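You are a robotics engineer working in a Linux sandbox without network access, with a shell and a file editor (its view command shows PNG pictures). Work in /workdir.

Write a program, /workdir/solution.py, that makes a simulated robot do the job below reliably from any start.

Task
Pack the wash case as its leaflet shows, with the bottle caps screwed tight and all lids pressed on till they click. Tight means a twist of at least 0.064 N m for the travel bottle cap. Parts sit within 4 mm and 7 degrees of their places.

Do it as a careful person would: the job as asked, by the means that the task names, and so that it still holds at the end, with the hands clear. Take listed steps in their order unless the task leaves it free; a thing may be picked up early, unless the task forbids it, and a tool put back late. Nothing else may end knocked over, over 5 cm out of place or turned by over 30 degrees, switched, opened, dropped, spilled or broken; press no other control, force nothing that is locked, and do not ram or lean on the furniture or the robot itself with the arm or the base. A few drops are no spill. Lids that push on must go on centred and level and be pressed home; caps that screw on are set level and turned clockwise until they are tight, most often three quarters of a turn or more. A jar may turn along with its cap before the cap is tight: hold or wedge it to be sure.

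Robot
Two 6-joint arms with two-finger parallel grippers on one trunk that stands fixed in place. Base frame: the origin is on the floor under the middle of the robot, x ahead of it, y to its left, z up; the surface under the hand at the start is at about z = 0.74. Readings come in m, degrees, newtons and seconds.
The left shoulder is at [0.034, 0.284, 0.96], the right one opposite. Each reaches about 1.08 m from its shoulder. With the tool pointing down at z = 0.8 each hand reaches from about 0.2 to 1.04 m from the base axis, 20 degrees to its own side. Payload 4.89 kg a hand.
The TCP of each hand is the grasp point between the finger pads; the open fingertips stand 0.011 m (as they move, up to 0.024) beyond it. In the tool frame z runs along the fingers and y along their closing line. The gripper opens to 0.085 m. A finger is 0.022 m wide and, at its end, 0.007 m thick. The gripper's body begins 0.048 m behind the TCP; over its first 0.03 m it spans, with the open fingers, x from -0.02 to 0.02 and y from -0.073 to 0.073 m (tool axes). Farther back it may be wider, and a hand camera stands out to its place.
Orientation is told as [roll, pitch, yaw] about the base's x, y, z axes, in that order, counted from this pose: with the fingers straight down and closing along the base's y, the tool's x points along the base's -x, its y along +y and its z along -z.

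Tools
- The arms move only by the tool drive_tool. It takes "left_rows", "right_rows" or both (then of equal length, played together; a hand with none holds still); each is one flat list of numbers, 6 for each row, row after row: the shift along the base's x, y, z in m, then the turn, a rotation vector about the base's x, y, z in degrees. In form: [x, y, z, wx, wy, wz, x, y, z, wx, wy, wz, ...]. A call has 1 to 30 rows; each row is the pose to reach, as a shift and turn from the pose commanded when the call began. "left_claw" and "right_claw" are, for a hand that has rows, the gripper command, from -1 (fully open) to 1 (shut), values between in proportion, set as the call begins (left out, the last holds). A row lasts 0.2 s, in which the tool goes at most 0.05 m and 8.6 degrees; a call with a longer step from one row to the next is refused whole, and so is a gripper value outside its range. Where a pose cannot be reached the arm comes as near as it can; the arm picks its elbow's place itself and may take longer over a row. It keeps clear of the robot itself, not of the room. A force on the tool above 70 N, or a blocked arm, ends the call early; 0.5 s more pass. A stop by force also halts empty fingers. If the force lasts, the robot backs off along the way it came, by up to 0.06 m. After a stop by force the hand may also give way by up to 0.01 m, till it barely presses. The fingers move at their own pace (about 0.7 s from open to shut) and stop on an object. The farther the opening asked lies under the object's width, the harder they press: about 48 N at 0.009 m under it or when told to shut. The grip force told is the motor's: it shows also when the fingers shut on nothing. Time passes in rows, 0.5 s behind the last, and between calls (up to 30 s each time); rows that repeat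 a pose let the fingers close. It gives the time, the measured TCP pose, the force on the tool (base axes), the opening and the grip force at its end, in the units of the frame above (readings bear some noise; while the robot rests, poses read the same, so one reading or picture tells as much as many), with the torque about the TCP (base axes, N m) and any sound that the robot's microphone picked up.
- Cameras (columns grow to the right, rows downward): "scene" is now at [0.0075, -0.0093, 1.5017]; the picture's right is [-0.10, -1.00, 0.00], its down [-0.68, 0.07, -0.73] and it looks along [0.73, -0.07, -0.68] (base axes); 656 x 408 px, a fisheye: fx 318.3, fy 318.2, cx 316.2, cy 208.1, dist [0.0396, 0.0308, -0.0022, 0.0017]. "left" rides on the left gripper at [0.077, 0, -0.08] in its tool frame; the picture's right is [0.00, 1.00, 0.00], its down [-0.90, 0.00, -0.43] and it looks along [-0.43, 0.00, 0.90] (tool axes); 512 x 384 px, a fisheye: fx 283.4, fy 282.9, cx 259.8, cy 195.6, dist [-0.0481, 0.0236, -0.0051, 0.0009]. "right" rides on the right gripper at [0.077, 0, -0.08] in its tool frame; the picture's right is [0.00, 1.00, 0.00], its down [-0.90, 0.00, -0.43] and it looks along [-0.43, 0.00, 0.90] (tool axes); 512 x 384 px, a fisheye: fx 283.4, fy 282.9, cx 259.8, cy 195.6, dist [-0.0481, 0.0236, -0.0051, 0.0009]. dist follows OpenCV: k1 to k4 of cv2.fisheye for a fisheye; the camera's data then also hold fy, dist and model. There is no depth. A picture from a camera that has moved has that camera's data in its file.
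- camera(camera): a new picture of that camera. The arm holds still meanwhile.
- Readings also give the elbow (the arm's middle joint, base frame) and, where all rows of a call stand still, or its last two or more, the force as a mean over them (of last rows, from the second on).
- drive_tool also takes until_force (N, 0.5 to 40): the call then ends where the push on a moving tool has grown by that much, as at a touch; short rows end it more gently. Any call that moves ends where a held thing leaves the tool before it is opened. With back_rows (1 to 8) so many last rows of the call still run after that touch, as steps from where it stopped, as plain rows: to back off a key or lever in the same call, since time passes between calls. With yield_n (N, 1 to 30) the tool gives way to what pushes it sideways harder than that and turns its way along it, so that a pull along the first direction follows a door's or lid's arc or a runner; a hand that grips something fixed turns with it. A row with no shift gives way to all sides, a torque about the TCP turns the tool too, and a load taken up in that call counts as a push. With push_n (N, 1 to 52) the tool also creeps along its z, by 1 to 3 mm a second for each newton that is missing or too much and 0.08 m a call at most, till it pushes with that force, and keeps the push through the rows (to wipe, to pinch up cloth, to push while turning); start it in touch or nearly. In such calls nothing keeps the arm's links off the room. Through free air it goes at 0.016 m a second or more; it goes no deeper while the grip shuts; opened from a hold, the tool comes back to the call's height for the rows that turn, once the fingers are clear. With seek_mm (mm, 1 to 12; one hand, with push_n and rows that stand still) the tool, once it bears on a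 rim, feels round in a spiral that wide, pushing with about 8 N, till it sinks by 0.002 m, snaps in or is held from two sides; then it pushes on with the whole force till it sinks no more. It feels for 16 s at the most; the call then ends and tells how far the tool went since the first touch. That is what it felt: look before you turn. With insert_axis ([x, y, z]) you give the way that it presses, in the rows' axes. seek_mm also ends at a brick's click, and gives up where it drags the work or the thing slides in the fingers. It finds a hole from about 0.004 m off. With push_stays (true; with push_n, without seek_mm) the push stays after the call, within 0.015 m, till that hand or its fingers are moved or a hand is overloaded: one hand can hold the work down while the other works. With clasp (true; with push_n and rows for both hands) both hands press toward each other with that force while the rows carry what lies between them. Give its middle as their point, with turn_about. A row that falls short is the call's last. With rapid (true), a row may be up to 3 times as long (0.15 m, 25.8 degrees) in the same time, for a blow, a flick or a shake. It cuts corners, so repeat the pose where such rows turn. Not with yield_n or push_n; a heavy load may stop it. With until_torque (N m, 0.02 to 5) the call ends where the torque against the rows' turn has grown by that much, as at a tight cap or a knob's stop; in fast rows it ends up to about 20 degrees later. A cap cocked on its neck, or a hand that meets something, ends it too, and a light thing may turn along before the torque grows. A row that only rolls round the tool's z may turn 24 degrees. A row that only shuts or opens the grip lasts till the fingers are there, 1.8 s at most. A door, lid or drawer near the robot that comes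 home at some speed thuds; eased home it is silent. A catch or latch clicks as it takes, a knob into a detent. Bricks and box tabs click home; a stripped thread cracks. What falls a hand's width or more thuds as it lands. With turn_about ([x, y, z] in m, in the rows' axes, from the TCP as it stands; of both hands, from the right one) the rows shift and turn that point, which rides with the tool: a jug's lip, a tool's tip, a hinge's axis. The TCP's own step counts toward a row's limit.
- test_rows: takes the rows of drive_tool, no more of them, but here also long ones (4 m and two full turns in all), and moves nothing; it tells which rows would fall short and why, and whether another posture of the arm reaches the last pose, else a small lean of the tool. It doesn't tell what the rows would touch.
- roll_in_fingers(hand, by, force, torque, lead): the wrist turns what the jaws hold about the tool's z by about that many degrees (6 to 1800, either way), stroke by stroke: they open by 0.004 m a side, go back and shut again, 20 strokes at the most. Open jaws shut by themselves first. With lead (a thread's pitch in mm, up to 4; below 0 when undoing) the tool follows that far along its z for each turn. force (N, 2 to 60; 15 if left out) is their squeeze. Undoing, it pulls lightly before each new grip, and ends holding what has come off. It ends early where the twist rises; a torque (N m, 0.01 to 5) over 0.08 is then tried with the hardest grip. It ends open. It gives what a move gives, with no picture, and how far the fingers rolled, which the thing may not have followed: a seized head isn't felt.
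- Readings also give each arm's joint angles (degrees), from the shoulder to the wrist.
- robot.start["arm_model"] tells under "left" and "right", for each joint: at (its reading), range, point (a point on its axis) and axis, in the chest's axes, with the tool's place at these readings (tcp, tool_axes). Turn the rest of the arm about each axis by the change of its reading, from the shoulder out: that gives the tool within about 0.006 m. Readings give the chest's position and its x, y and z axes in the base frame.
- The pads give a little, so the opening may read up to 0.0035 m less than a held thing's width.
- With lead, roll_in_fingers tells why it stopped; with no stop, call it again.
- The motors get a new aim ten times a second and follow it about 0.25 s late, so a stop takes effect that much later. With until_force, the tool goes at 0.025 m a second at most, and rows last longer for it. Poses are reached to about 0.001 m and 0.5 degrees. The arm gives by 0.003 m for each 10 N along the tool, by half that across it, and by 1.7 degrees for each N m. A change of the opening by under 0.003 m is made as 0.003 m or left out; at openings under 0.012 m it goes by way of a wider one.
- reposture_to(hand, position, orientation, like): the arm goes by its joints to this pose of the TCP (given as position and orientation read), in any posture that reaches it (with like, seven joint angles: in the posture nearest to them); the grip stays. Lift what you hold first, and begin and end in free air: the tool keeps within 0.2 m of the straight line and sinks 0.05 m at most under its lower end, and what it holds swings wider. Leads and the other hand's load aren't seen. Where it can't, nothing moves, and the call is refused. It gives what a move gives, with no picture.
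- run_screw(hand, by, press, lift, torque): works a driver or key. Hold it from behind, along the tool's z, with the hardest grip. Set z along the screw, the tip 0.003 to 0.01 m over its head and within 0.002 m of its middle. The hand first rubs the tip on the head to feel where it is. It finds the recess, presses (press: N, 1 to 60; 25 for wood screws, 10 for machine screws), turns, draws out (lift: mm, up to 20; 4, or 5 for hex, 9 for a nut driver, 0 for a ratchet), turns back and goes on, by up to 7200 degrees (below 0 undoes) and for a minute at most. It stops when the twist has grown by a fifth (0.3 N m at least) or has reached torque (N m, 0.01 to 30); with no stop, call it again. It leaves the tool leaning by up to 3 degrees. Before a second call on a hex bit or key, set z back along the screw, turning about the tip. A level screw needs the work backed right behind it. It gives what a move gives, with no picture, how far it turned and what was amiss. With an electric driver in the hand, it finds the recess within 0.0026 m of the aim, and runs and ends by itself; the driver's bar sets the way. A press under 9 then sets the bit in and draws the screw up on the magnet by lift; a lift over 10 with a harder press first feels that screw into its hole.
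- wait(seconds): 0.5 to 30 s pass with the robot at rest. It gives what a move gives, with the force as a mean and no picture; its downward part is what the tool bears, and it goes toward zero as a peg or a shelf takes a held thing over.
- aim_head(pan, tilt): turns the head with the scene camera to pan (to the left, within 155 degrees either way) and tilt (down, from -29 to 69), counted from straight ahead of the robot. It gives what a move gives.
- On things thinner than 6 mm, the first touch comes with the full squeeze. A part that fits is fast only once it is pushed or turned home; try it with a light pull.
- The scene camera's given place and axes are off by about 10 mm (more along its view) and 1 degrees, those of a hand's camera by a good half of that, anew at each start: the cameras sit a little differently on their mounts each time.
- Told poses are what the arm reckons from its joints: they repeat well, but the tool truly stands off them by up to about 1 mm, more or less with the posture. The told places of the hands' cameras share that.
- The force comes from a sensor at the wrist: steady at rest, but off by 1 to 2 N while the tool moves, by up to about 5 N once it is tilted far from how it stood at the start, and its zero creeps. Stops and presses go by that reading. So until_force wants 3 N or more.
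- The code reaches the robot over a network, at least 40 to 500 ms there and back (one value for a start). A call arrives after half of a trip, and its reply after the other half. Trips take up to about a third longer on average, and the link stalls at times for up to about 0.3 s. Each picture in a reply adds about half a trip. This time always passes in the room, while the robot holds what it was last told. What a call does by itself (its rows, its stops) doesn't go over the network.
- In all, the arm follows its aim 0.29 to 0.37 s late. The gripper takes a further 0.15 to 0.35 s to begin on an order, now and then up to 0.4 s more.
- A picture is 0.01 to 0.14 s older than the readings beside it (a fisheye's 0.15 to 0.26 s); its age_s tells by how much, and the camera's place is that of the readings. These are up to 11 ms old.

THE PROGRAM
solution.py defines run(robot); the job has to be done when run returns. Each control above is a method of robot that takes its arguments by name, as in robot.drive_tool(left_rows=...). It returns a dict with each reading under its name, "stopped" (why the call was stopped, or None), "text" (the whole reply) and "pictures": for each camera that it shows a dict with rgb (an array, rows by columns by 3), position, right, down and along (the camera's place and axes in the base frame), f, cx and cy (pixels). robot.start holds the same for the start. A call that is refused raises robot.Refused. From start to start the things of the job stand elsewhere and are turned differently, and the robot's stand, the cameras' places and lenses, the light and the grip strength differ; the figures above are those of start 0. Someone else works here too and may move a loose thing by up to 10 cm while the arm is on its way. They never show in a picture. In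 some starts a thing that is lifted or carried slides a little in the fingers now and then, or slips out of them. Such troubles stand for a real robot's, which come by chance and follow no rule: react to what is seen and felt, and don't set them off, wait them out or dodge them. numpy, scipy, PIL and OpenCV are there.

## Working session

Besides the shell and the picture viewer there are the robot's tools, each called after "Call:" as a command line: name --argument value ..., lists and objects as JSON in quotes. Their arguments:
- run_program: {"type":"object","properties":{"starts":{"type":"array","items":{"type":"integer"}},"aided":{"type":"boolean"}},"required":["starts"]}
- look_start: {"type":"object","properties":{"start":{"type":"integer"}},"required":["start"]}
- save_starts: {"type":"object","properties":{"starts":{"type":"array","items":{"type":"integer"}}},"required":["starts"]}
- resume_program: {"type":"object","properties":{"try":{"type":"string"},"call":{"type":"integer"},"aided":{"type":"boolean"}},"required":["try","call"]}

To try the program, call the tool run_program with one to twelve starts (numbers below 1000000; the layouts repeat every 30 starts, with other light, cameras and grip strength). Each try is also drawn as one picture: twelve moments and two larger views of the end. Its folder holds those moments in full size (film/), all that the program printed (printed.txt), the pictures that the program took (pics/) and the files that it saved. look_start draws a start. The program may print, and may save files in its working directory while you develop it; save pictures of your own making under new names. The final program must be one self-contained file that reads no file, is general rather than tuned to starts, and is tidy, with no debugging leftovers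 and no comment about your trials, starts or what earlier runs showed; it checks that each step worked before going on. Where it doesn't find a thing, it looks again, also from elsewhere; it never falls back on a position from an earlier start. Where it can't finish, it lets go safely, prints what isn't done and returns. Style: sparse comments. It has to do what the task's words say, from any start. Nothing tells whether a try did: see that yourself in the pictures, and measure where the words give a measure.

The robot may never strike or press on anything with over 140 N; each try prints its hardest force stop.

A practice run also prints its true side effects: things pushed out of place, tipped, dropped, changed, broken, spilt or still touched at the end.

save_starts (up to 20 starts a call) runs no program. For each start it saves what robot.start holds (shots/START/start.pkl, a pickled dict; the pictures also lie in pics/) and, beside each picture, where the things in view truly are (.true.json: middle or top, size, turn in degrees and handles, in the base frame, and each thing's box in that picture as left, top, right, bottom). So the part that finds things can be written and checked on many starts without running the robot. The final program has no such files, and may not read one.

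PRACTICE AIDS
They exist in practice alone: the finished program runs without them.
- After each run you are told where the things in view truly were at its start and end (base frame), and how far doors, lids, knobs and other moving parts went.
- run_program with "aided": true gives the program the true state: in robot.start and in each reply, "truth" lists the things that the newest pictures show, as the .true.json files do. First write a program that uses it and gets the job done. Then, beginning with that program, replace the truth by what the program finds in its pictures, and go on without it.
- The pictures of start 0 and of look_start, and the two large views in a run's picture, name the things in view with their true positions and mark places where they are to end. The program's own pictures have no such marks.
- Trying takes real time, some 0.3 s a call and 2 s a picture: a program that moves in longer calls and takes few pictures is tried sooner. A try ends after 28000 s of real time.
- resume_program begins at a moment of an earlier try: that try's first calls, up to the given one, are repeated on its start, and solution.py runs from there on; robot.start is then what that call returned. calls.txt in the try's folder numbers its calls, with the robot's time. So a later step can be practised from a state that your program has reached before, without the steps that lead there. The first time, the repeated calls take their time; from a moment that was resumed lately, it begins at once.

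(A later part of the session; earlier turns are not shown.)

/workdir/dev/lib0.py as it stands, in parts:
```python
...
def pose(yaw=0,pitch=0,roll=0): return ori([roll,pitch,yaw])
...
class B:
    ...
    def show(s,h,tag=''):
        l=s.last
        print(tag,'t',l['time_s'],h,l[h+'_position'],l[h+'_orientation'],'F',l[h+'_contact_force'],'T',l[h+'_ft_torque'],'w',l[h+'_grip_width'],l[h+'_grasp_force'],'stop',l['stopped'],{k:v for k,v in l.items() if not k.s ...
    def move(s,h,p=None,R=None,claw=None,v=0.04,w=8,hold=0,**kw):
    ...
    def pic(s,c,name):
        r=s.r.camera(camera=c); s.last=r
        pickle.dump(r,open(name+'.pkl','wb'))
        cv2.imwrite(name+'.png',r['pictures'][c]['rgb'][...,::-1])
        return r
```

View /workdir/pics/m.png

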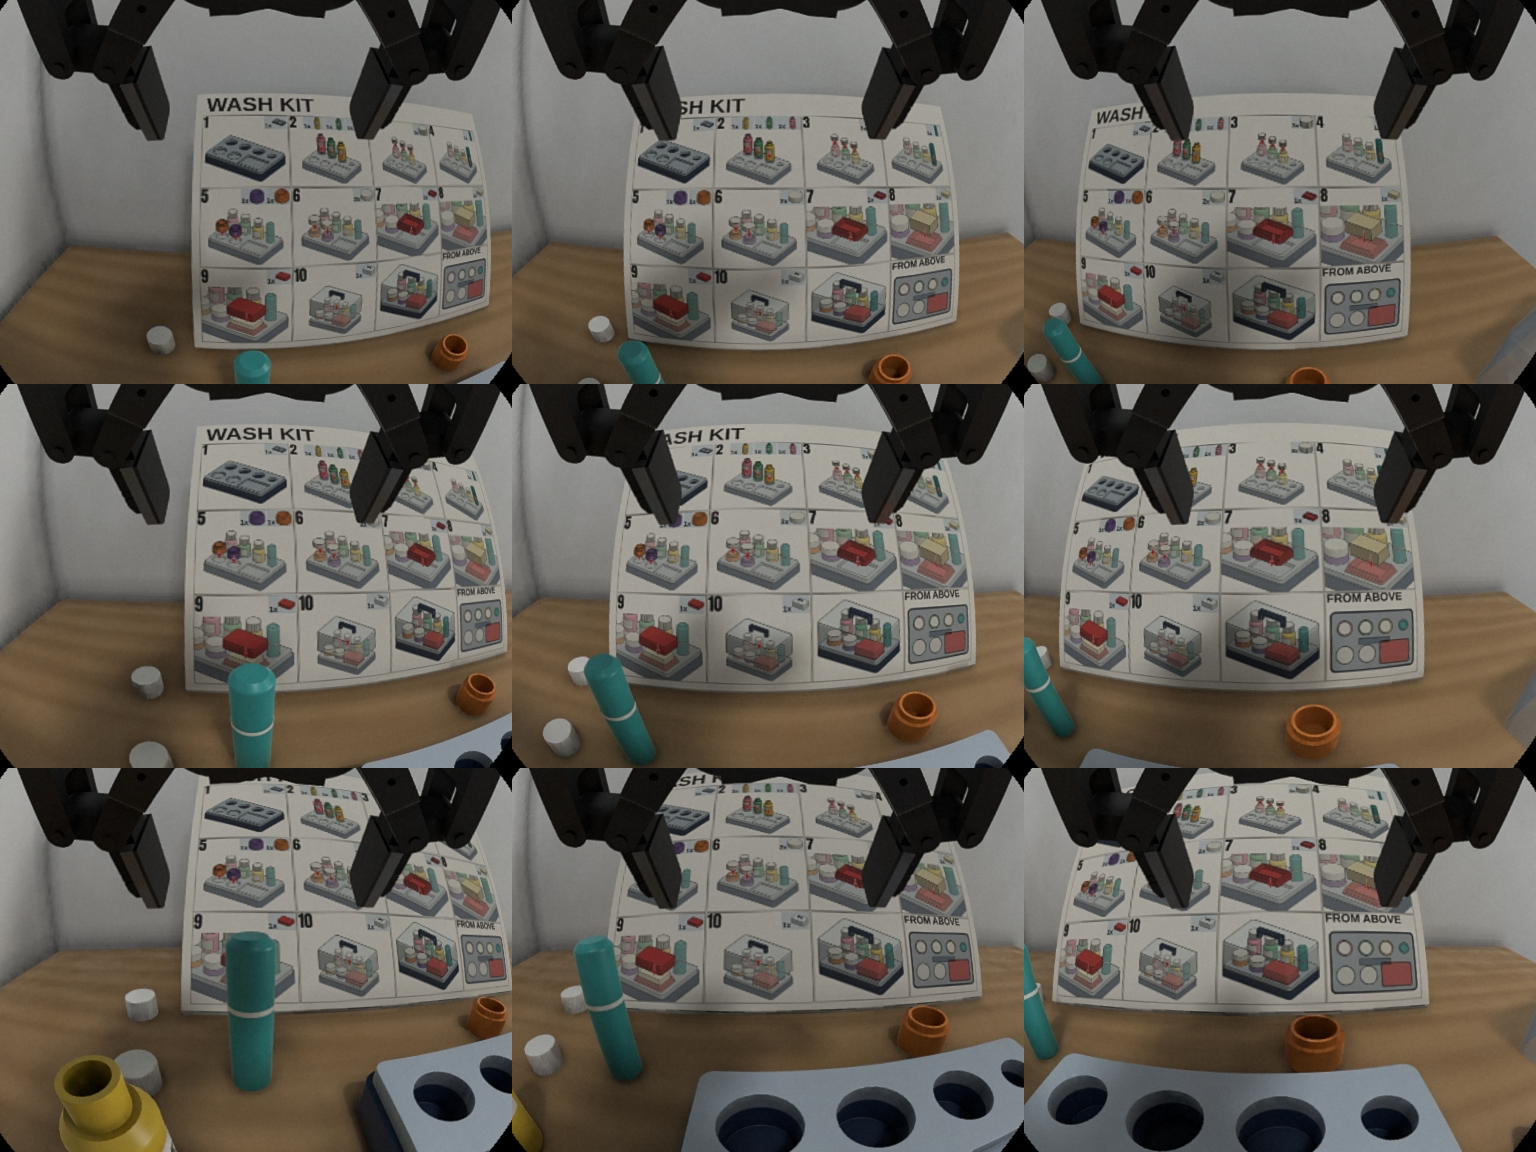

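View /workdir/pics/m1.png

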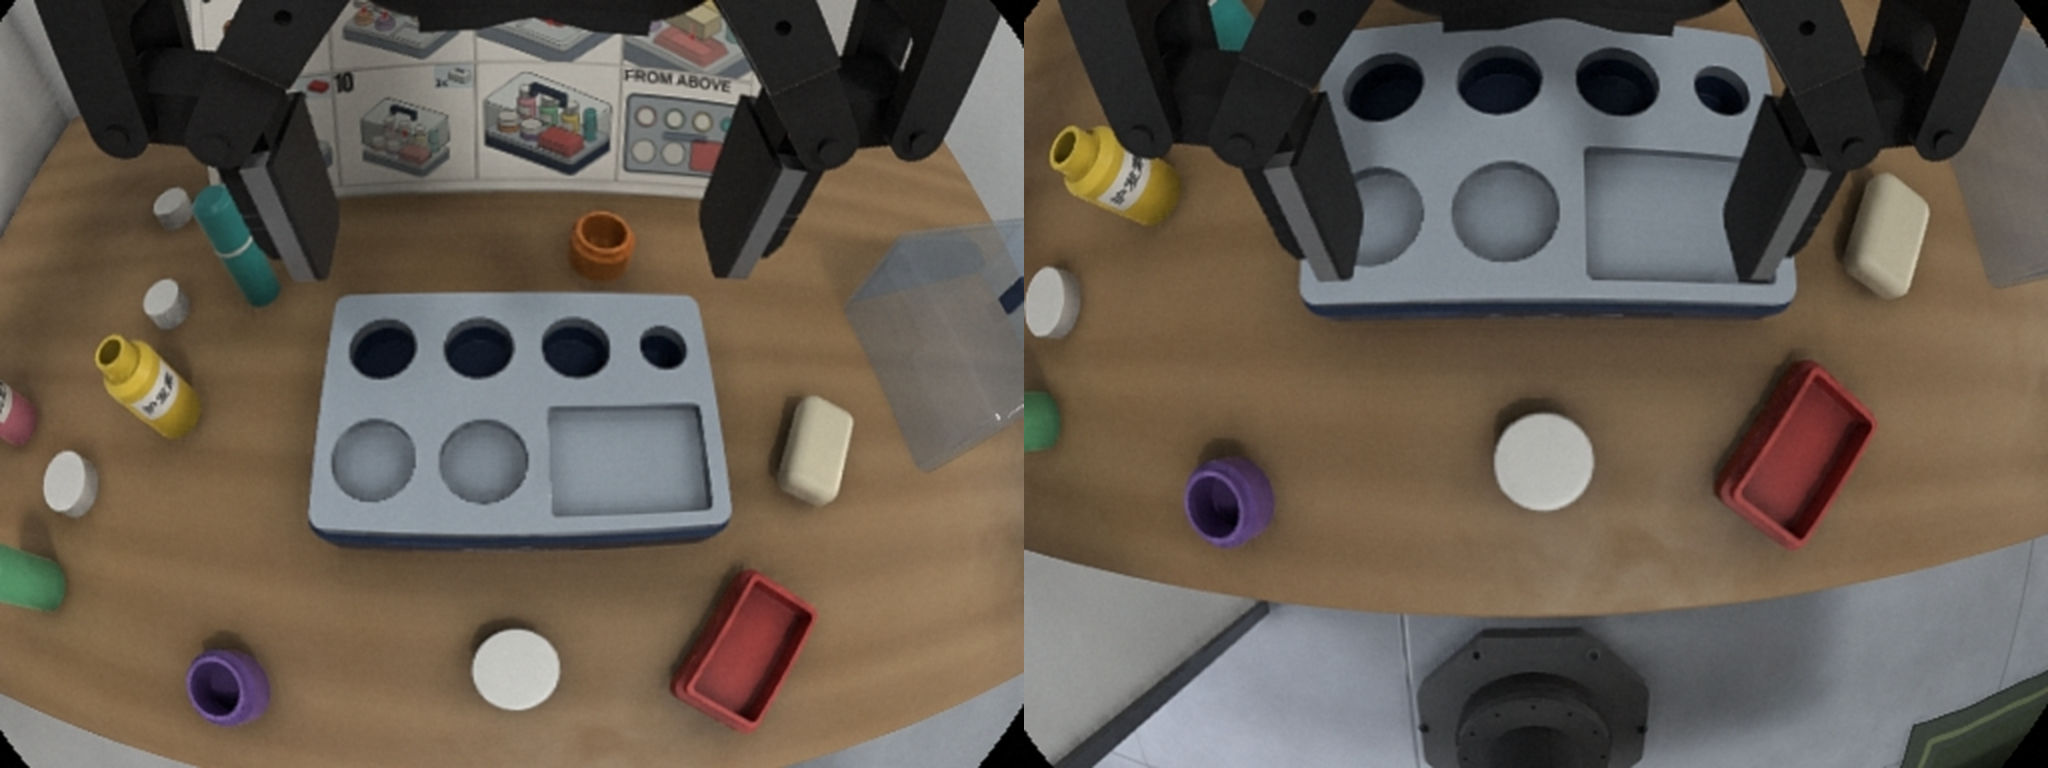

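View /workdir/runs/004_start0/film.png

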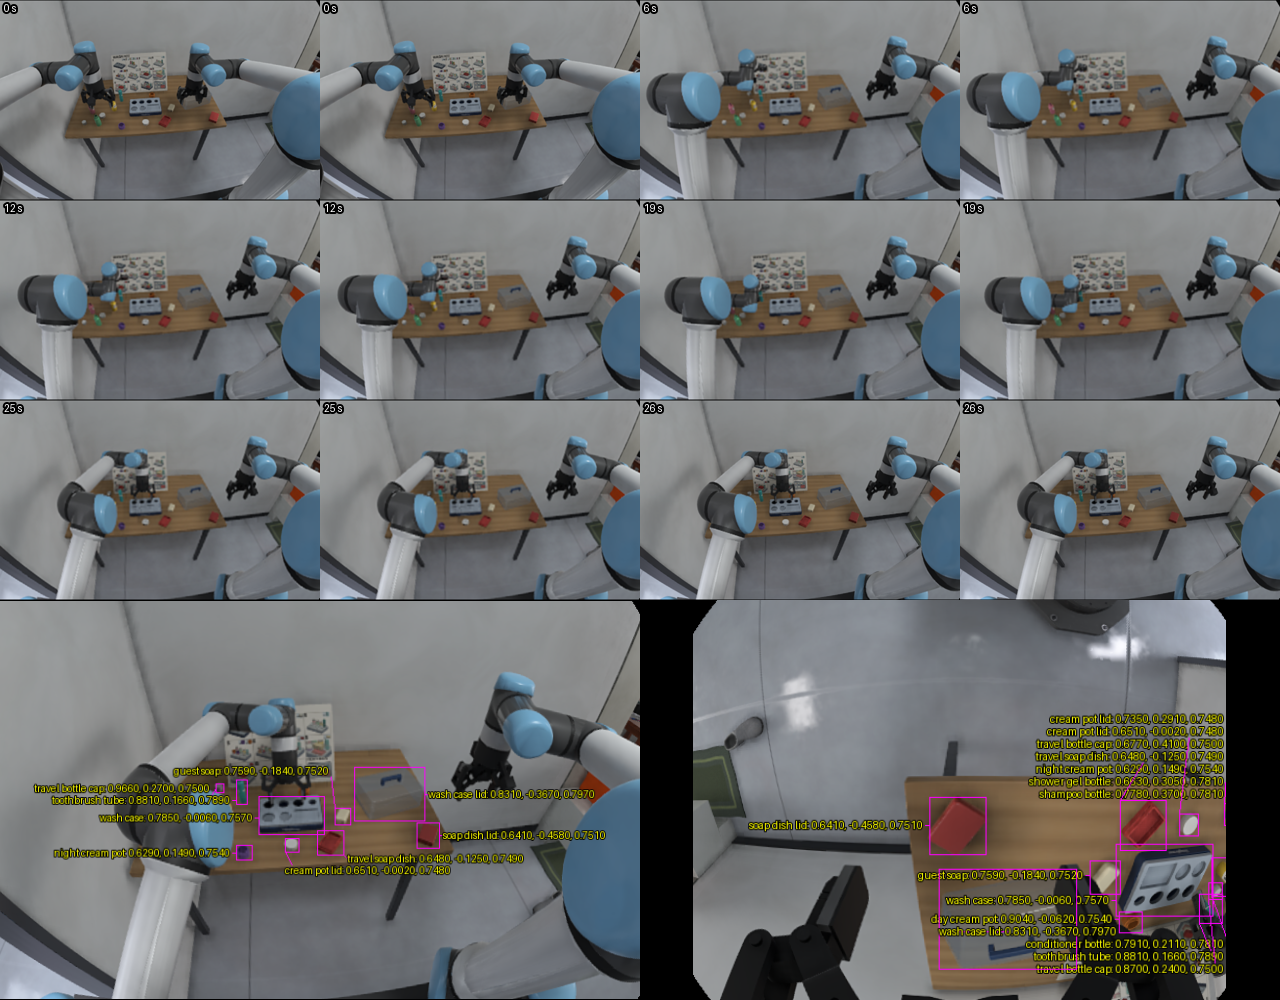

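```bash
cd /workdir; cat > dev/leaf.py <<'E'
import cv2,numpy as np
ref=cv2.imread('shots/0/pics/000_scene.png')
src=np.float32([[228.5,112],[340,105.5],[343,184.5],[234.5,191.5]])
H=cv2.getPerspectiveTransform(src,np.float32([[0,0],[480,0],[480,360],[0,360]]))
R=cv2.warpPerspective(ref,H,(480,360),flags=cv2.INTER_CUBIC)
sift=cv2.SIFT_create(contrastThreshold=0.01)
g=lambda i:cv2.createCLAHE(2).apply(cv2.cvtColor(i,cv2.COLOR_BGR2GRAY))
k0,d0=sift.detectAndCompute(g(R),None)
out=[]
for s in range(30):
    im=cv2.resize(cv2.imread(f'shots/{s}/pics/000_scene.png'),None,fx=4,fy=4,interpolation=cv2.INTER_CUBIC)
    k,d=sift.detectAndCompute(g(im),None)
    m=[a for a,b in cv2.BFMatcher().knnMatch(d0,d,k=2) if a.distance<.8*b.distance]
    Hh,_=cv2.findHomography(np.float32([k[a.trainIdx].pt for a in m]),np.float32([k0[a.queryIdx].pt for a in m]),cv2.RANSAC,5)
    w=cv2.warpPerspective(im,Hh,(480,360)).astype(float)
    w=w/np.percentile(w[:240,:240].reshape(-1,3),75,axis=0)*200
    w=np.clip(w,0,255).astype(np.uint8)[30:250,0:260]
    hsv=cv2.cvtColor(w,cv2.COLOR_BGR2HSV);hsv[...,1]=np.clip(hsv[...,1]*1.8,0,255);w=cv2.cvtColor(hsv,cv2.COLOR_HSV2BGR)
    cv2.putText(w,str(s),(5,100),0,.7,(0,0,255),2)
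    out.append(w)
cv2.imwrite('pics/m.png',np.vstack([np.hstack(out[i*6:i*6+6]) for i in range(5)]))
E
python3 dev/leaf.py
```

```text
(no output)
```

View /workdir/pics/m.png

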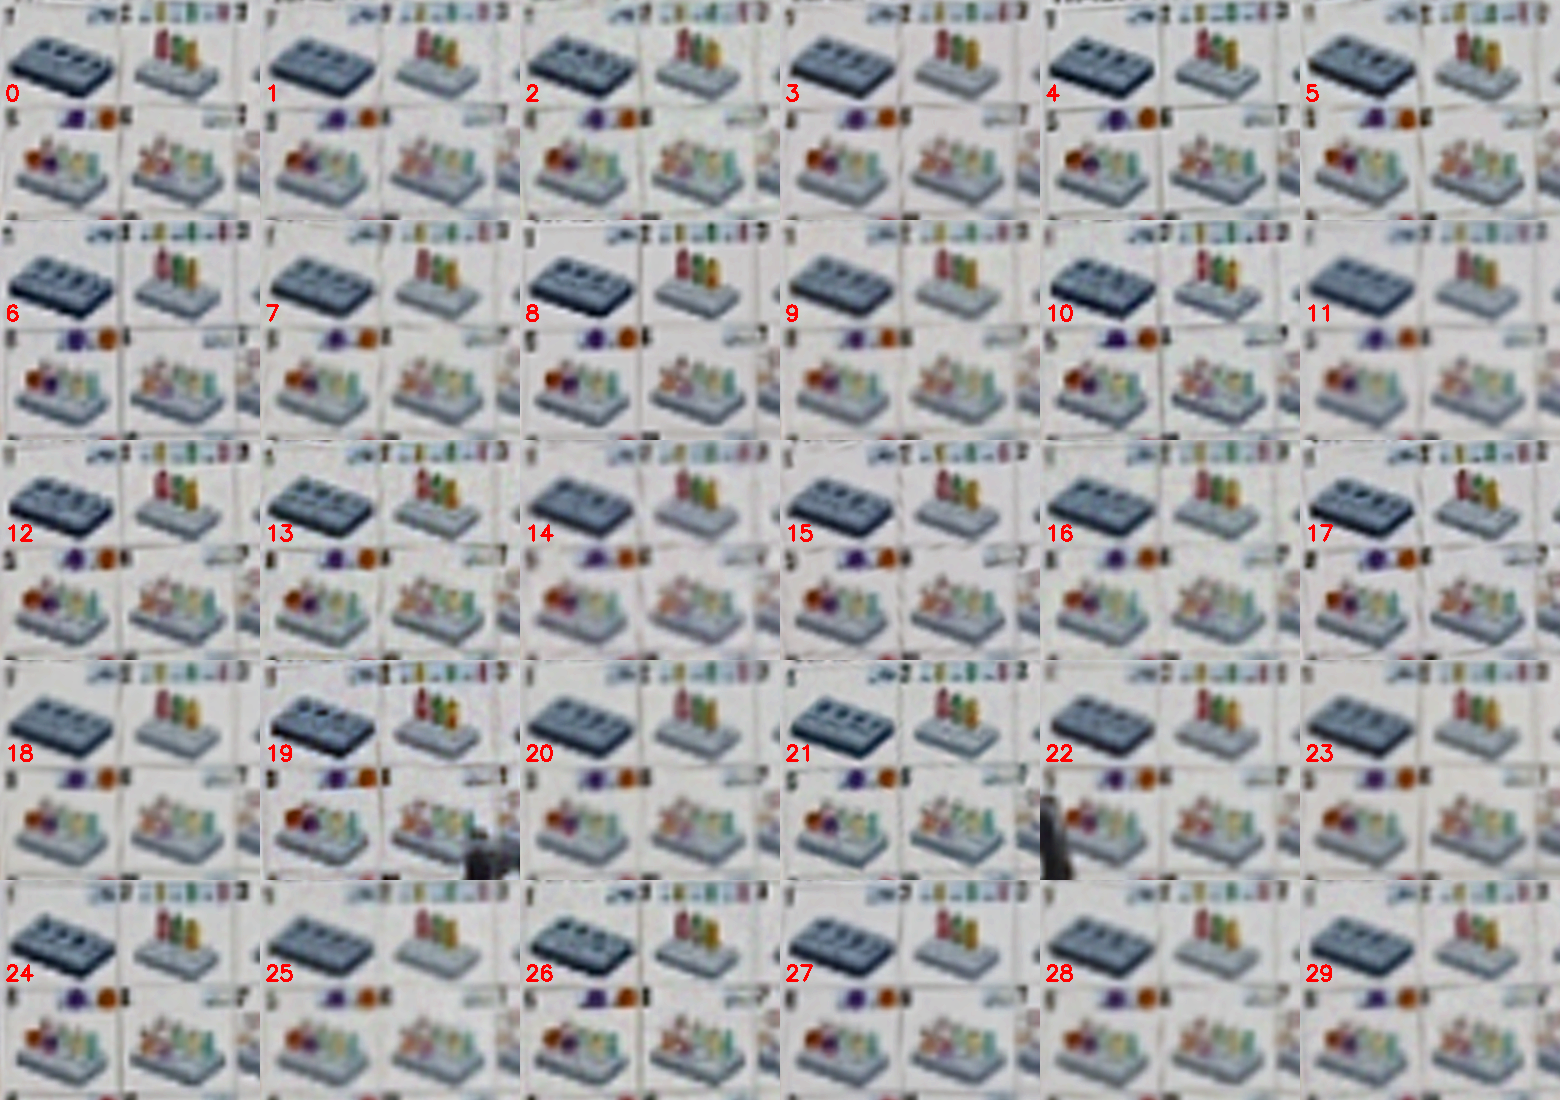

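```bash
cd /workdir; cat > dev/e2.py <<'E'
def campose(b,h,cam,target,yaw=None):
    cam=np.array(cam,float);d=np.array(target)-cam
    yaw=np.degrees(np.arctan2(d[1],d[0])) if yaw is None else yaw
    el=np.degrees(np.arctan2(np.hypot(d[0],d[1]),-d[2]))
    R=pose(yaw,-(el-25.4+12))
    return cam-R@np.array([.077,0,-.08]),R
def run(robot):
    b=B(robot)
    b.move('right',[0.5,-0.45,1.05],pose())
    b.move('left',[0.78,0.03,1.0],pose(0,-55))
    k=0
    for (x,y,z) in [(1.0,.07,1.02),(1.0,-.02,1.02),(.985,.15,.93),(.985,.06,.93),(.98,-.1,.93),(.97,-.02,.87),(.97,-.1,.87)]:
        b.move('left',[x,y,z],pose(0,-55)); b.show('left')
        b.pic('left',f'a{k}');k+=1
    b.move('left',[0.75,0.0,0.95],pose(0,-20))
    k=0
    for p,R in [([.785,-.006,.86],pose(0,25)),([.785,-.06,.84],pose(0,15)),([.785,.05,.84],pose(0,15)),([.82,0,.84],pose(0,15)),([.72,0,.84],pose(0,-15)),([.72,0.05,.86],pose(-45,-15)),([.76,0.08,.88],pose(-80,-15)),([.66,-.1,.83],pose(-30,0)),([.64,0.15,.82],pose(0,0)),([.64,0.0,.82],pose(0,0)),([.62,0.0,.80],pose(0,-35)),([.60,-0.12,.80],pose(0,-35)),([.60,0.15,.80],pose(0,-35)),([.60,0.3,.88],pose(0,-35)),([.60,0.41,.82],pose(0,-35))]:
        b.move('left',p,R); b.show('left')
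        b.pic('left',f'b{k}');k+=1
    b.move('left',[0.55,0.4,1.0],pose())
    k=0
    for p,R in [([.64,-.458,.83],pose(0,0)),([.6,-.458,.80],pose(0,-35)),([.72,-.37,.92],pose(0,-30)),([.83,-.367,.95],pose(0,0)),([.83,-.367,.90],pose(14,10)),([.8,-.36,.95],pose(80,0)),([.76,-.18,.83],pose(0,0))]:
        if k==6: b.move('right',[.76,-.18,.95])
        b.move('right',p,R); b.show('right')
        b.pic('right',f'c{k}');k+=1
E
sed -i "s/'truth','time_s'/'truth','taken','time_s'/; s/cv2.imwrite(name+'.png'.*/cv2.imwrite(name+'.png',r['pictures'][c]['rgb'][::-1,::-1,::-1])/" dev/lib0.py
cat dev/lib0.py dev/e2.py > solution.py
cat > dev/mont.py <<'E'
import sys,cv2,numpy as np
def mont(fs,cols,scale=1,out='/workdir/pics/m.png',crop=None,label=True):
    ims=[cv2.imread(f) if isinstance(f,str) else f for f in fs]
    if crop: ims=[i[crop[1]:crop[3],crop[0]:crop[2]] for i in ims]
    ims=[cv2.resize(i,None,fx=scale,fy=scale,interpolation=cv2.INTER_CUBIC if scale>=1 else cv2.INTER_AREA) for i in ims]
    h=max(i.shape[0] for i in ims);w=max(i.shape[1] for i in ims)
    W=np.zeros((h*-(-len(ims)//cols),w*cols,3),np.uint8)
    for k,i in enumerate(ims):
        if label and isinstance(fs[k],str): cv2.putText(i,fs[k].split('/')[-1][:-4],(4,i.shape[0]-6),0,.5,(0,255,255),1)
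        W[k//cols*h:k//cols*h+i.shape[0],k%cols*w:k%cols*w+i.shape[1]]=i
    cv2.imwrite(out,W)
if __name__=='__main__': mont(sys.argv[4:],int(sys.argv[2]),float(sys.argv[3]),'/workdir/pics/'+sys.argv[1]+'.png')
E
```

```text
(no output)
```

Call:
run_program --starts '[0]' --aided true

```text
start 0: the program ran to its end; ended at 69 s after 63 calls; force stops 0; side effects: none; picture: runs/005_start0/film.png
truly, at the start (base frame, m): wash case middle [0.785, -0.006, 0.757], turned -90.0 degrees; shampoo bottle middle [0.778, 0.37, 0.781], turned 18.0 degrees; shower gel bottle middle [0.663, 0.305, 0.781], turned 177.0 degrees; conditioner bottle middle [0.791, 0.211, 0.781], turned -25.0 degrees; day cream pot middle [0.904, -0.062, 0.754], turned 149.0 degrees; night cream pot middle [0.629, 0.149, 0.754], turned 4.0 degrees; toothbrush tube middle [0.881, 0.166, 0.789], turned 10.0 degrees; travel soap dish middle [0.648, -0.125, 0.749], turned -36.0 degrees; guest soap middle [0.759, -0.184, 0.752], turned -28.0 degrees; travel bottle cap middle [0.87, 0.24, 0.75], turned 54.0 degrees; travel bottle cap middle [0.677, 0.41, 0.75], turned -146.0 degrees; travel bottle cap middle [0.966, 0.27, 0.75], turned -97.0 degrees; cream pot lid middle [0.651, -0.002, 0.748], turned 0.0 degrees; cream pot lid middle [0.735, 0.291, 0.748], turned -94.0 degrees; soap dish lid middle [0.641, -0.458, 0.751], turned 145.0 degrees; wash case lid middle [0.831, -0.367, 0.797], turned 104.0 degrees
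truly, at the end (base frame, m): wash case middle [0.785, -0.006, 0.757], turned -90.0 degrees; shampoo bottle middle [0.778, 0.37, 0.781], turned 18.0 degrees; shower gel bottle middle [0.663, 0.305, 0.781], turned 177.0 degrees; conditioner bottle middle [0.791, 0.211, 0.781], turned -25.0 degrees; day cream pot middle [0.904, -0.062, 0.754], turned 149.0 degrees; night cream pot middle [0.629, 0.149, 0.754], turned 4.0 degrees; toothbrush tube middle [0.881, 0.166, 0.789], turned 10.0 degrees; travel soap dish middle [0.648, -0.125, 0.749], turned -36.0 degrees; guest soap middle [0.759, -0.184, 0.752], turned -28.0 degrees; travel bottle cap middle [0.87, 0.24, 0.75], turned 54.0 degrees; travel bottle cap middle [0.677, 0.41, 0.75], turned -146.0 degrees; travel bottle cap middle [0.966, 0.27, 0.75], turned -97.0 degrees; cream pot lid middle [0.651, -0.002, 0.748], turned 0.0 degrees; cream pot lid middle [0.735, 0.291, 0.748], turned -94.0 degrees; soap dish lid middle [0.641, -0.458, 0.751], turned 145.0 degrees; wash case lid middle [0.831, -0.367, 0.797], turned 104.0 degrees
51 0.1 stop None {}
 t 40.1 left [0.6342, 0.0008, 0.8319] [0.1, -6.3, 0.0] F [0.2, 0.3, -0.4] T [-0.07, 0.02, -0.01] w 0.0851 0.2 stop None {}
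 t 41.9 left [0.614, 0.0015, 0.8129] [0.1, -41.3, -0.3] F [1.3, -0.1, -0.8] T [0.0, 0.11, 0.1] w 0.0851 0.0 stop None {}
 t 43.5 left [0.5947, -0.1191, 0.8122] [0.0, -41.1, 0.1] F [0.0, 0.0, -1.0] T [-0.04, -0.02, 0.09] w 0.0851 0.0 stop None {}
 t 45.7 left [0.5938, 0.1512, 0.8128] [-0.4, -41.2, 0.1] F [0.7, -0.3, -0.7] T [0.01, 0.06, 0.1] w 0.0851 0.0 stop None {}
 t 47.5 left [0.5943, 0.3015, 0.8926] [-0.4, -41.2, 0.1] F [0.7, -0.8, -1.0] T [0.06, 0.03, 0.18] w 0.0851 0.1 stop None {}
 t 49.9 left [0.5937, 0.3678, 0.8492] [-0.3, -41.1, 0.0] F [0.5, -0.3, -0.7] T [0.0, 0.04, 0.12] w 0.0851 0.1 stop stopped in row 4 (left hand): the arm was blocked (forearm on something outside); the commanded pose is now the measured one {'the left forearm leant on something, up to 59 N': '', 'hardest press of base, trunk or arm so far': '35 N', 'stops so far': 1, 'stopped in row 4 (left hand)': 'the arm was blocked (forearm on something outside); the commanded pose is now the measured one'}
 t 54.7 right [0.6389, -0.4569, 0.83] [0.0, 0.1, 0.0] F [-0.7, 0.3, 0.4] T [-0.04, -0.1, 0.03] w 0.0851 0.1 stop None {'hardest press of base, trunk or arm so far': '41 N', 'stops so far': 2}
 t 56.6 right [0.599, -0.4573, 0.8002] [-0.2, -35.0, 0.1] F [2.1, -0.4, 0.0] T [0.02, 0.27, 0.03] w 0.0851 0.1 stop None {'hardest press of base, trunk or arm so far': '41 N', 'stops so far': 2}
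 t 58.4 right [0.7192, -0.368, 0.9203] [-0.2, -29.8, 0.0] F [1.1, -0.4, 0.5] T [-0.01, 0.14, 0.02] w 0.0851 0.0 stop None {'hardest press of base, trunk or arm so far': '41 N', 'stops so far': 2}
 t 60.0 right [0.829, -0.3657, 0.951] [-0.1, 0.1, -0.1] F [-0.6, 1.0, 0.6] T [-0.12, -0.09, 0.0] w 0.0851 0.1 stop None {'hardest press of base, trunk or arm so far': '41 N', 'stops so far': 2}
 t 61.4 right [0.8297, -0.3655, 0.9003] [0.0, 10.1, 14.2] F [-0.9, 0.5, 0.2] T [-0.07, -0.12, 0.02] w 0.0851 0.1 stop None {'hardest press of base, trunk or arm so far': '41 N', 'stops so far': 2}
 t 64.0 right [0.7991, -0.3586, 0.9505] [-0.1, -0.1, 80.1] F [-0.7, 0.3, 0.3] T [-0.05, -0.1, 0.0] w 0.0851 0.2 stop None {'hardest press of base, trunk or arm so far': '41 N', 'stops so far': 2}
 t 68.6 right [0.7594, -0.1791, 0.8305] [-0.1, 0.0, 0.2] F [-0.3, 0.3, 0.2] T [-0.05, -0.06, 0.0] w 0.0851 0.1 stop None {'hardest press of base, trunk or arm so far': '41 N', 'stops so far': 2}
```

```bash
cd /workdir/runs/005_start0; cut -c1-420 printed.txt | head -24; python3 /workdir/dev/mont.py m 4 1 a?.png; python3 /workdir/dev/mont.py m1 4 1 b?.png b1?.png; python3 /workdir/dev/mont.py m2 4 1 c?.png
```

```text
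 t 6.3 left [0.9993, 0.0704, 1.0201] [0.3, -55.0, -0.2] F [0.9, 0.1, -0.8] T [-0.02, 0.05, 0.11] w 0.0851 0.0 stop None {}
 t 7.7 left [0.9993, -0.02, 1.0199] [0.4, -55.0, -0.2] F [1.1, -0.5, -1.1] T [0.01, 0.05, 0.19] w 0.0851 0.1 stop None {}
 t 10.3 left [0.985, 0.1488, 0.9287] [0.3, -55.1, -0.2] F [1.0, 0.1, -0.7] T [-0.04, 0.08, 0.13] w 0.0851 0.0 stop None {}
 t 12.5 left [0.985, 0.0601, 0.9302] [0.3, -55.1, -0.2] F [0.8, -0.5, -0.9] T [0.01, 0.04, 0.19] w 0.0851 0.1 stop None {}
 t 14.3 left [0.9784, -0.0997, 0.9297] [0.3, -55.0, -0.2] F [0.9, 0.0, -1.6] T [-0.04, -0.02, 0.13] w 0.0851 0.0 stop None {}
 t 16.6 left [0.9701, -0.0207, 0.8703] [0.3, -55.1, -0.2] F [0.7, -0.2, -0.9] T [-0.01, 0.03, 0.17] w 0.0851 0.1 stop None {}
 t 18.7 left [0.9699, -0.0992, 0.8702] [0.3, -55.1, -0.2] F [1.2, 0.1, -1.2] T [-0.04, 0.04, 0.13] w 0.0851 0.1 stop None {}
 t 24.6 left [0.7799, -0.0053, 0.8718] [0.0, 18.8, -0.1] F [-0.4, -0.3, 0.3] T [0.03, -0.11, -0.08] w 0.0851 0.1 stop None {}
 t 25.8 left [0.7792, -0.0585, 0.8517] [0.1, 9.2, -0.1] F [0.4, 0.4, 0.0] T [-0.06, 0.02, -0.02] w 0.0851 0.1 stop None {}
 t 27.1 left [0.7788, 0.0517, 0.8523] [-0.2, 9.0, -0.1] F [0.1, 0.0, 0.1] T [-0.02, -0.05, -0.04] w 0.0851 0.0 stop None {}
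 t 28.3 left [0.8141, 0.0015, 0.8518] [0.1, 9.1, -0.1] F [-0.2, -0.1, 0.3] T [0.01, -0.05, -0.04] w 0.0851 0.0 stop None {}
 t 30.1 left [0.7144, 0.0009, 0.8522] [0.0, -21.3, 0.2] F [0.0, -0.1, -0.1] T [0.0, 0.02, 0.03] w 0.0851 0.0 stop None {}
 t 32.1 left [0.714, 0.0513, 0.8728] [-0.2, -21.4, -45.3] F [0.0, -0.2, -0.8] T [-0.01, 0.01, 0.04] w 0.0851 0.0 stop None {}
 t 33.9 left [0.7544, 0.0815, 0.8924] [0.1, -21.3, -80.1] F [-0.2, 0.1, 0.3] T [-0.03, 0.0, 0.02] w 0.0851 0.1 stop None {}
 t 36.1 left [0.6541, -0.0992, 0.8421] [0.2, -6.3, -29.9] F [0.3, 0.2, 0.7] T [-0.02, 0.07, -0.02] w 0.0851 0.1 stop None {}
 t 38.5 left [0.6339, 0.1512, 0.8319] [-0.2, -6.3, 0.1] F [-0.1, -0.4, -0.5] T [0.05, 0.0, 0.02] w 0.0851 0.1 stop None {}
 t 40.1 left [0.6342, 0.0008, 0.8319] [0.1, -6.3, 0.0] F [0.2, 0.3, -0.4] T [-0.07, 0.02, -0.01] w 0.0851 0.2 stop None {}
 t 41.9 left [0.614, 0.0015, 0.8129] [0.1, -41.3, -0.3] F [1.3, -0.1, -0.8] T [0.0, 0.11, 0.1] w 0.0851 0.0 stop None {}
 t 43.5 left [0.5947, -0.1191, 0.8122] [0.0, -41.1, 0.1] F [0.0, 0.0, -1.0] T [-0.04, -0.02, 0.09] w 0.0851 0.0 stop None {}
 t 45.7 left [0.5938, 0.1512, 0.8128] [-0.4, -41.2, 0.1] F [0.7, -0.3, -0.7] T [0.01, 0.06, 0.1] w 0.0851 0.0 stop None {}
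 t 47.5 left [0.5943, 0.3015, 0.8926] [-0.4, -41.2, 0.1] F [0.7, -0.8, -1.0] T [0.06, 0.03, 0.18] w 0.0851 0.1 stop None {}
 t 49.9 left [0.5937, 0.3678, 0.8492] [-0.3, -41.1, 0.0] F [0.5, -0.3, -0.7] T [0.0, 0.04, 0.12] w 0.0851 0.1 stop stopped in row 4 (left hand): the arm was blocked (forearm on something outside); the commanded pose is now the measured one {'the left forearm leant on something, up to 59 N': '', 'hardest press of base, trunk or arm so far': '35 N', 'stops so far': 1, 'stopped in row 4 (left hand)': 'the arm was blocke
 t 54.7 right [0.6389, -0.4569, 0.83] [0.0, 0.1, 0.0] F [-0.7, 0.3, 0.4] T [-0.04, -0.1, 0.03] w 0.0851 0.1 stop None {'hardest press of base, trunk or arm so far': '41 N', 'stops so far': 2}
 t 56.6 right [0.599, -0.4573, 0.8002] [-0.2, -35.0, 0.1] F [2.1, -0.4, 0.0] T [0.02, 0.27, 0.03] w 0.0851 0.1 stop None {'hardest press of base, trunk or arm so far': '41 N', 'stops so far': 2}
```

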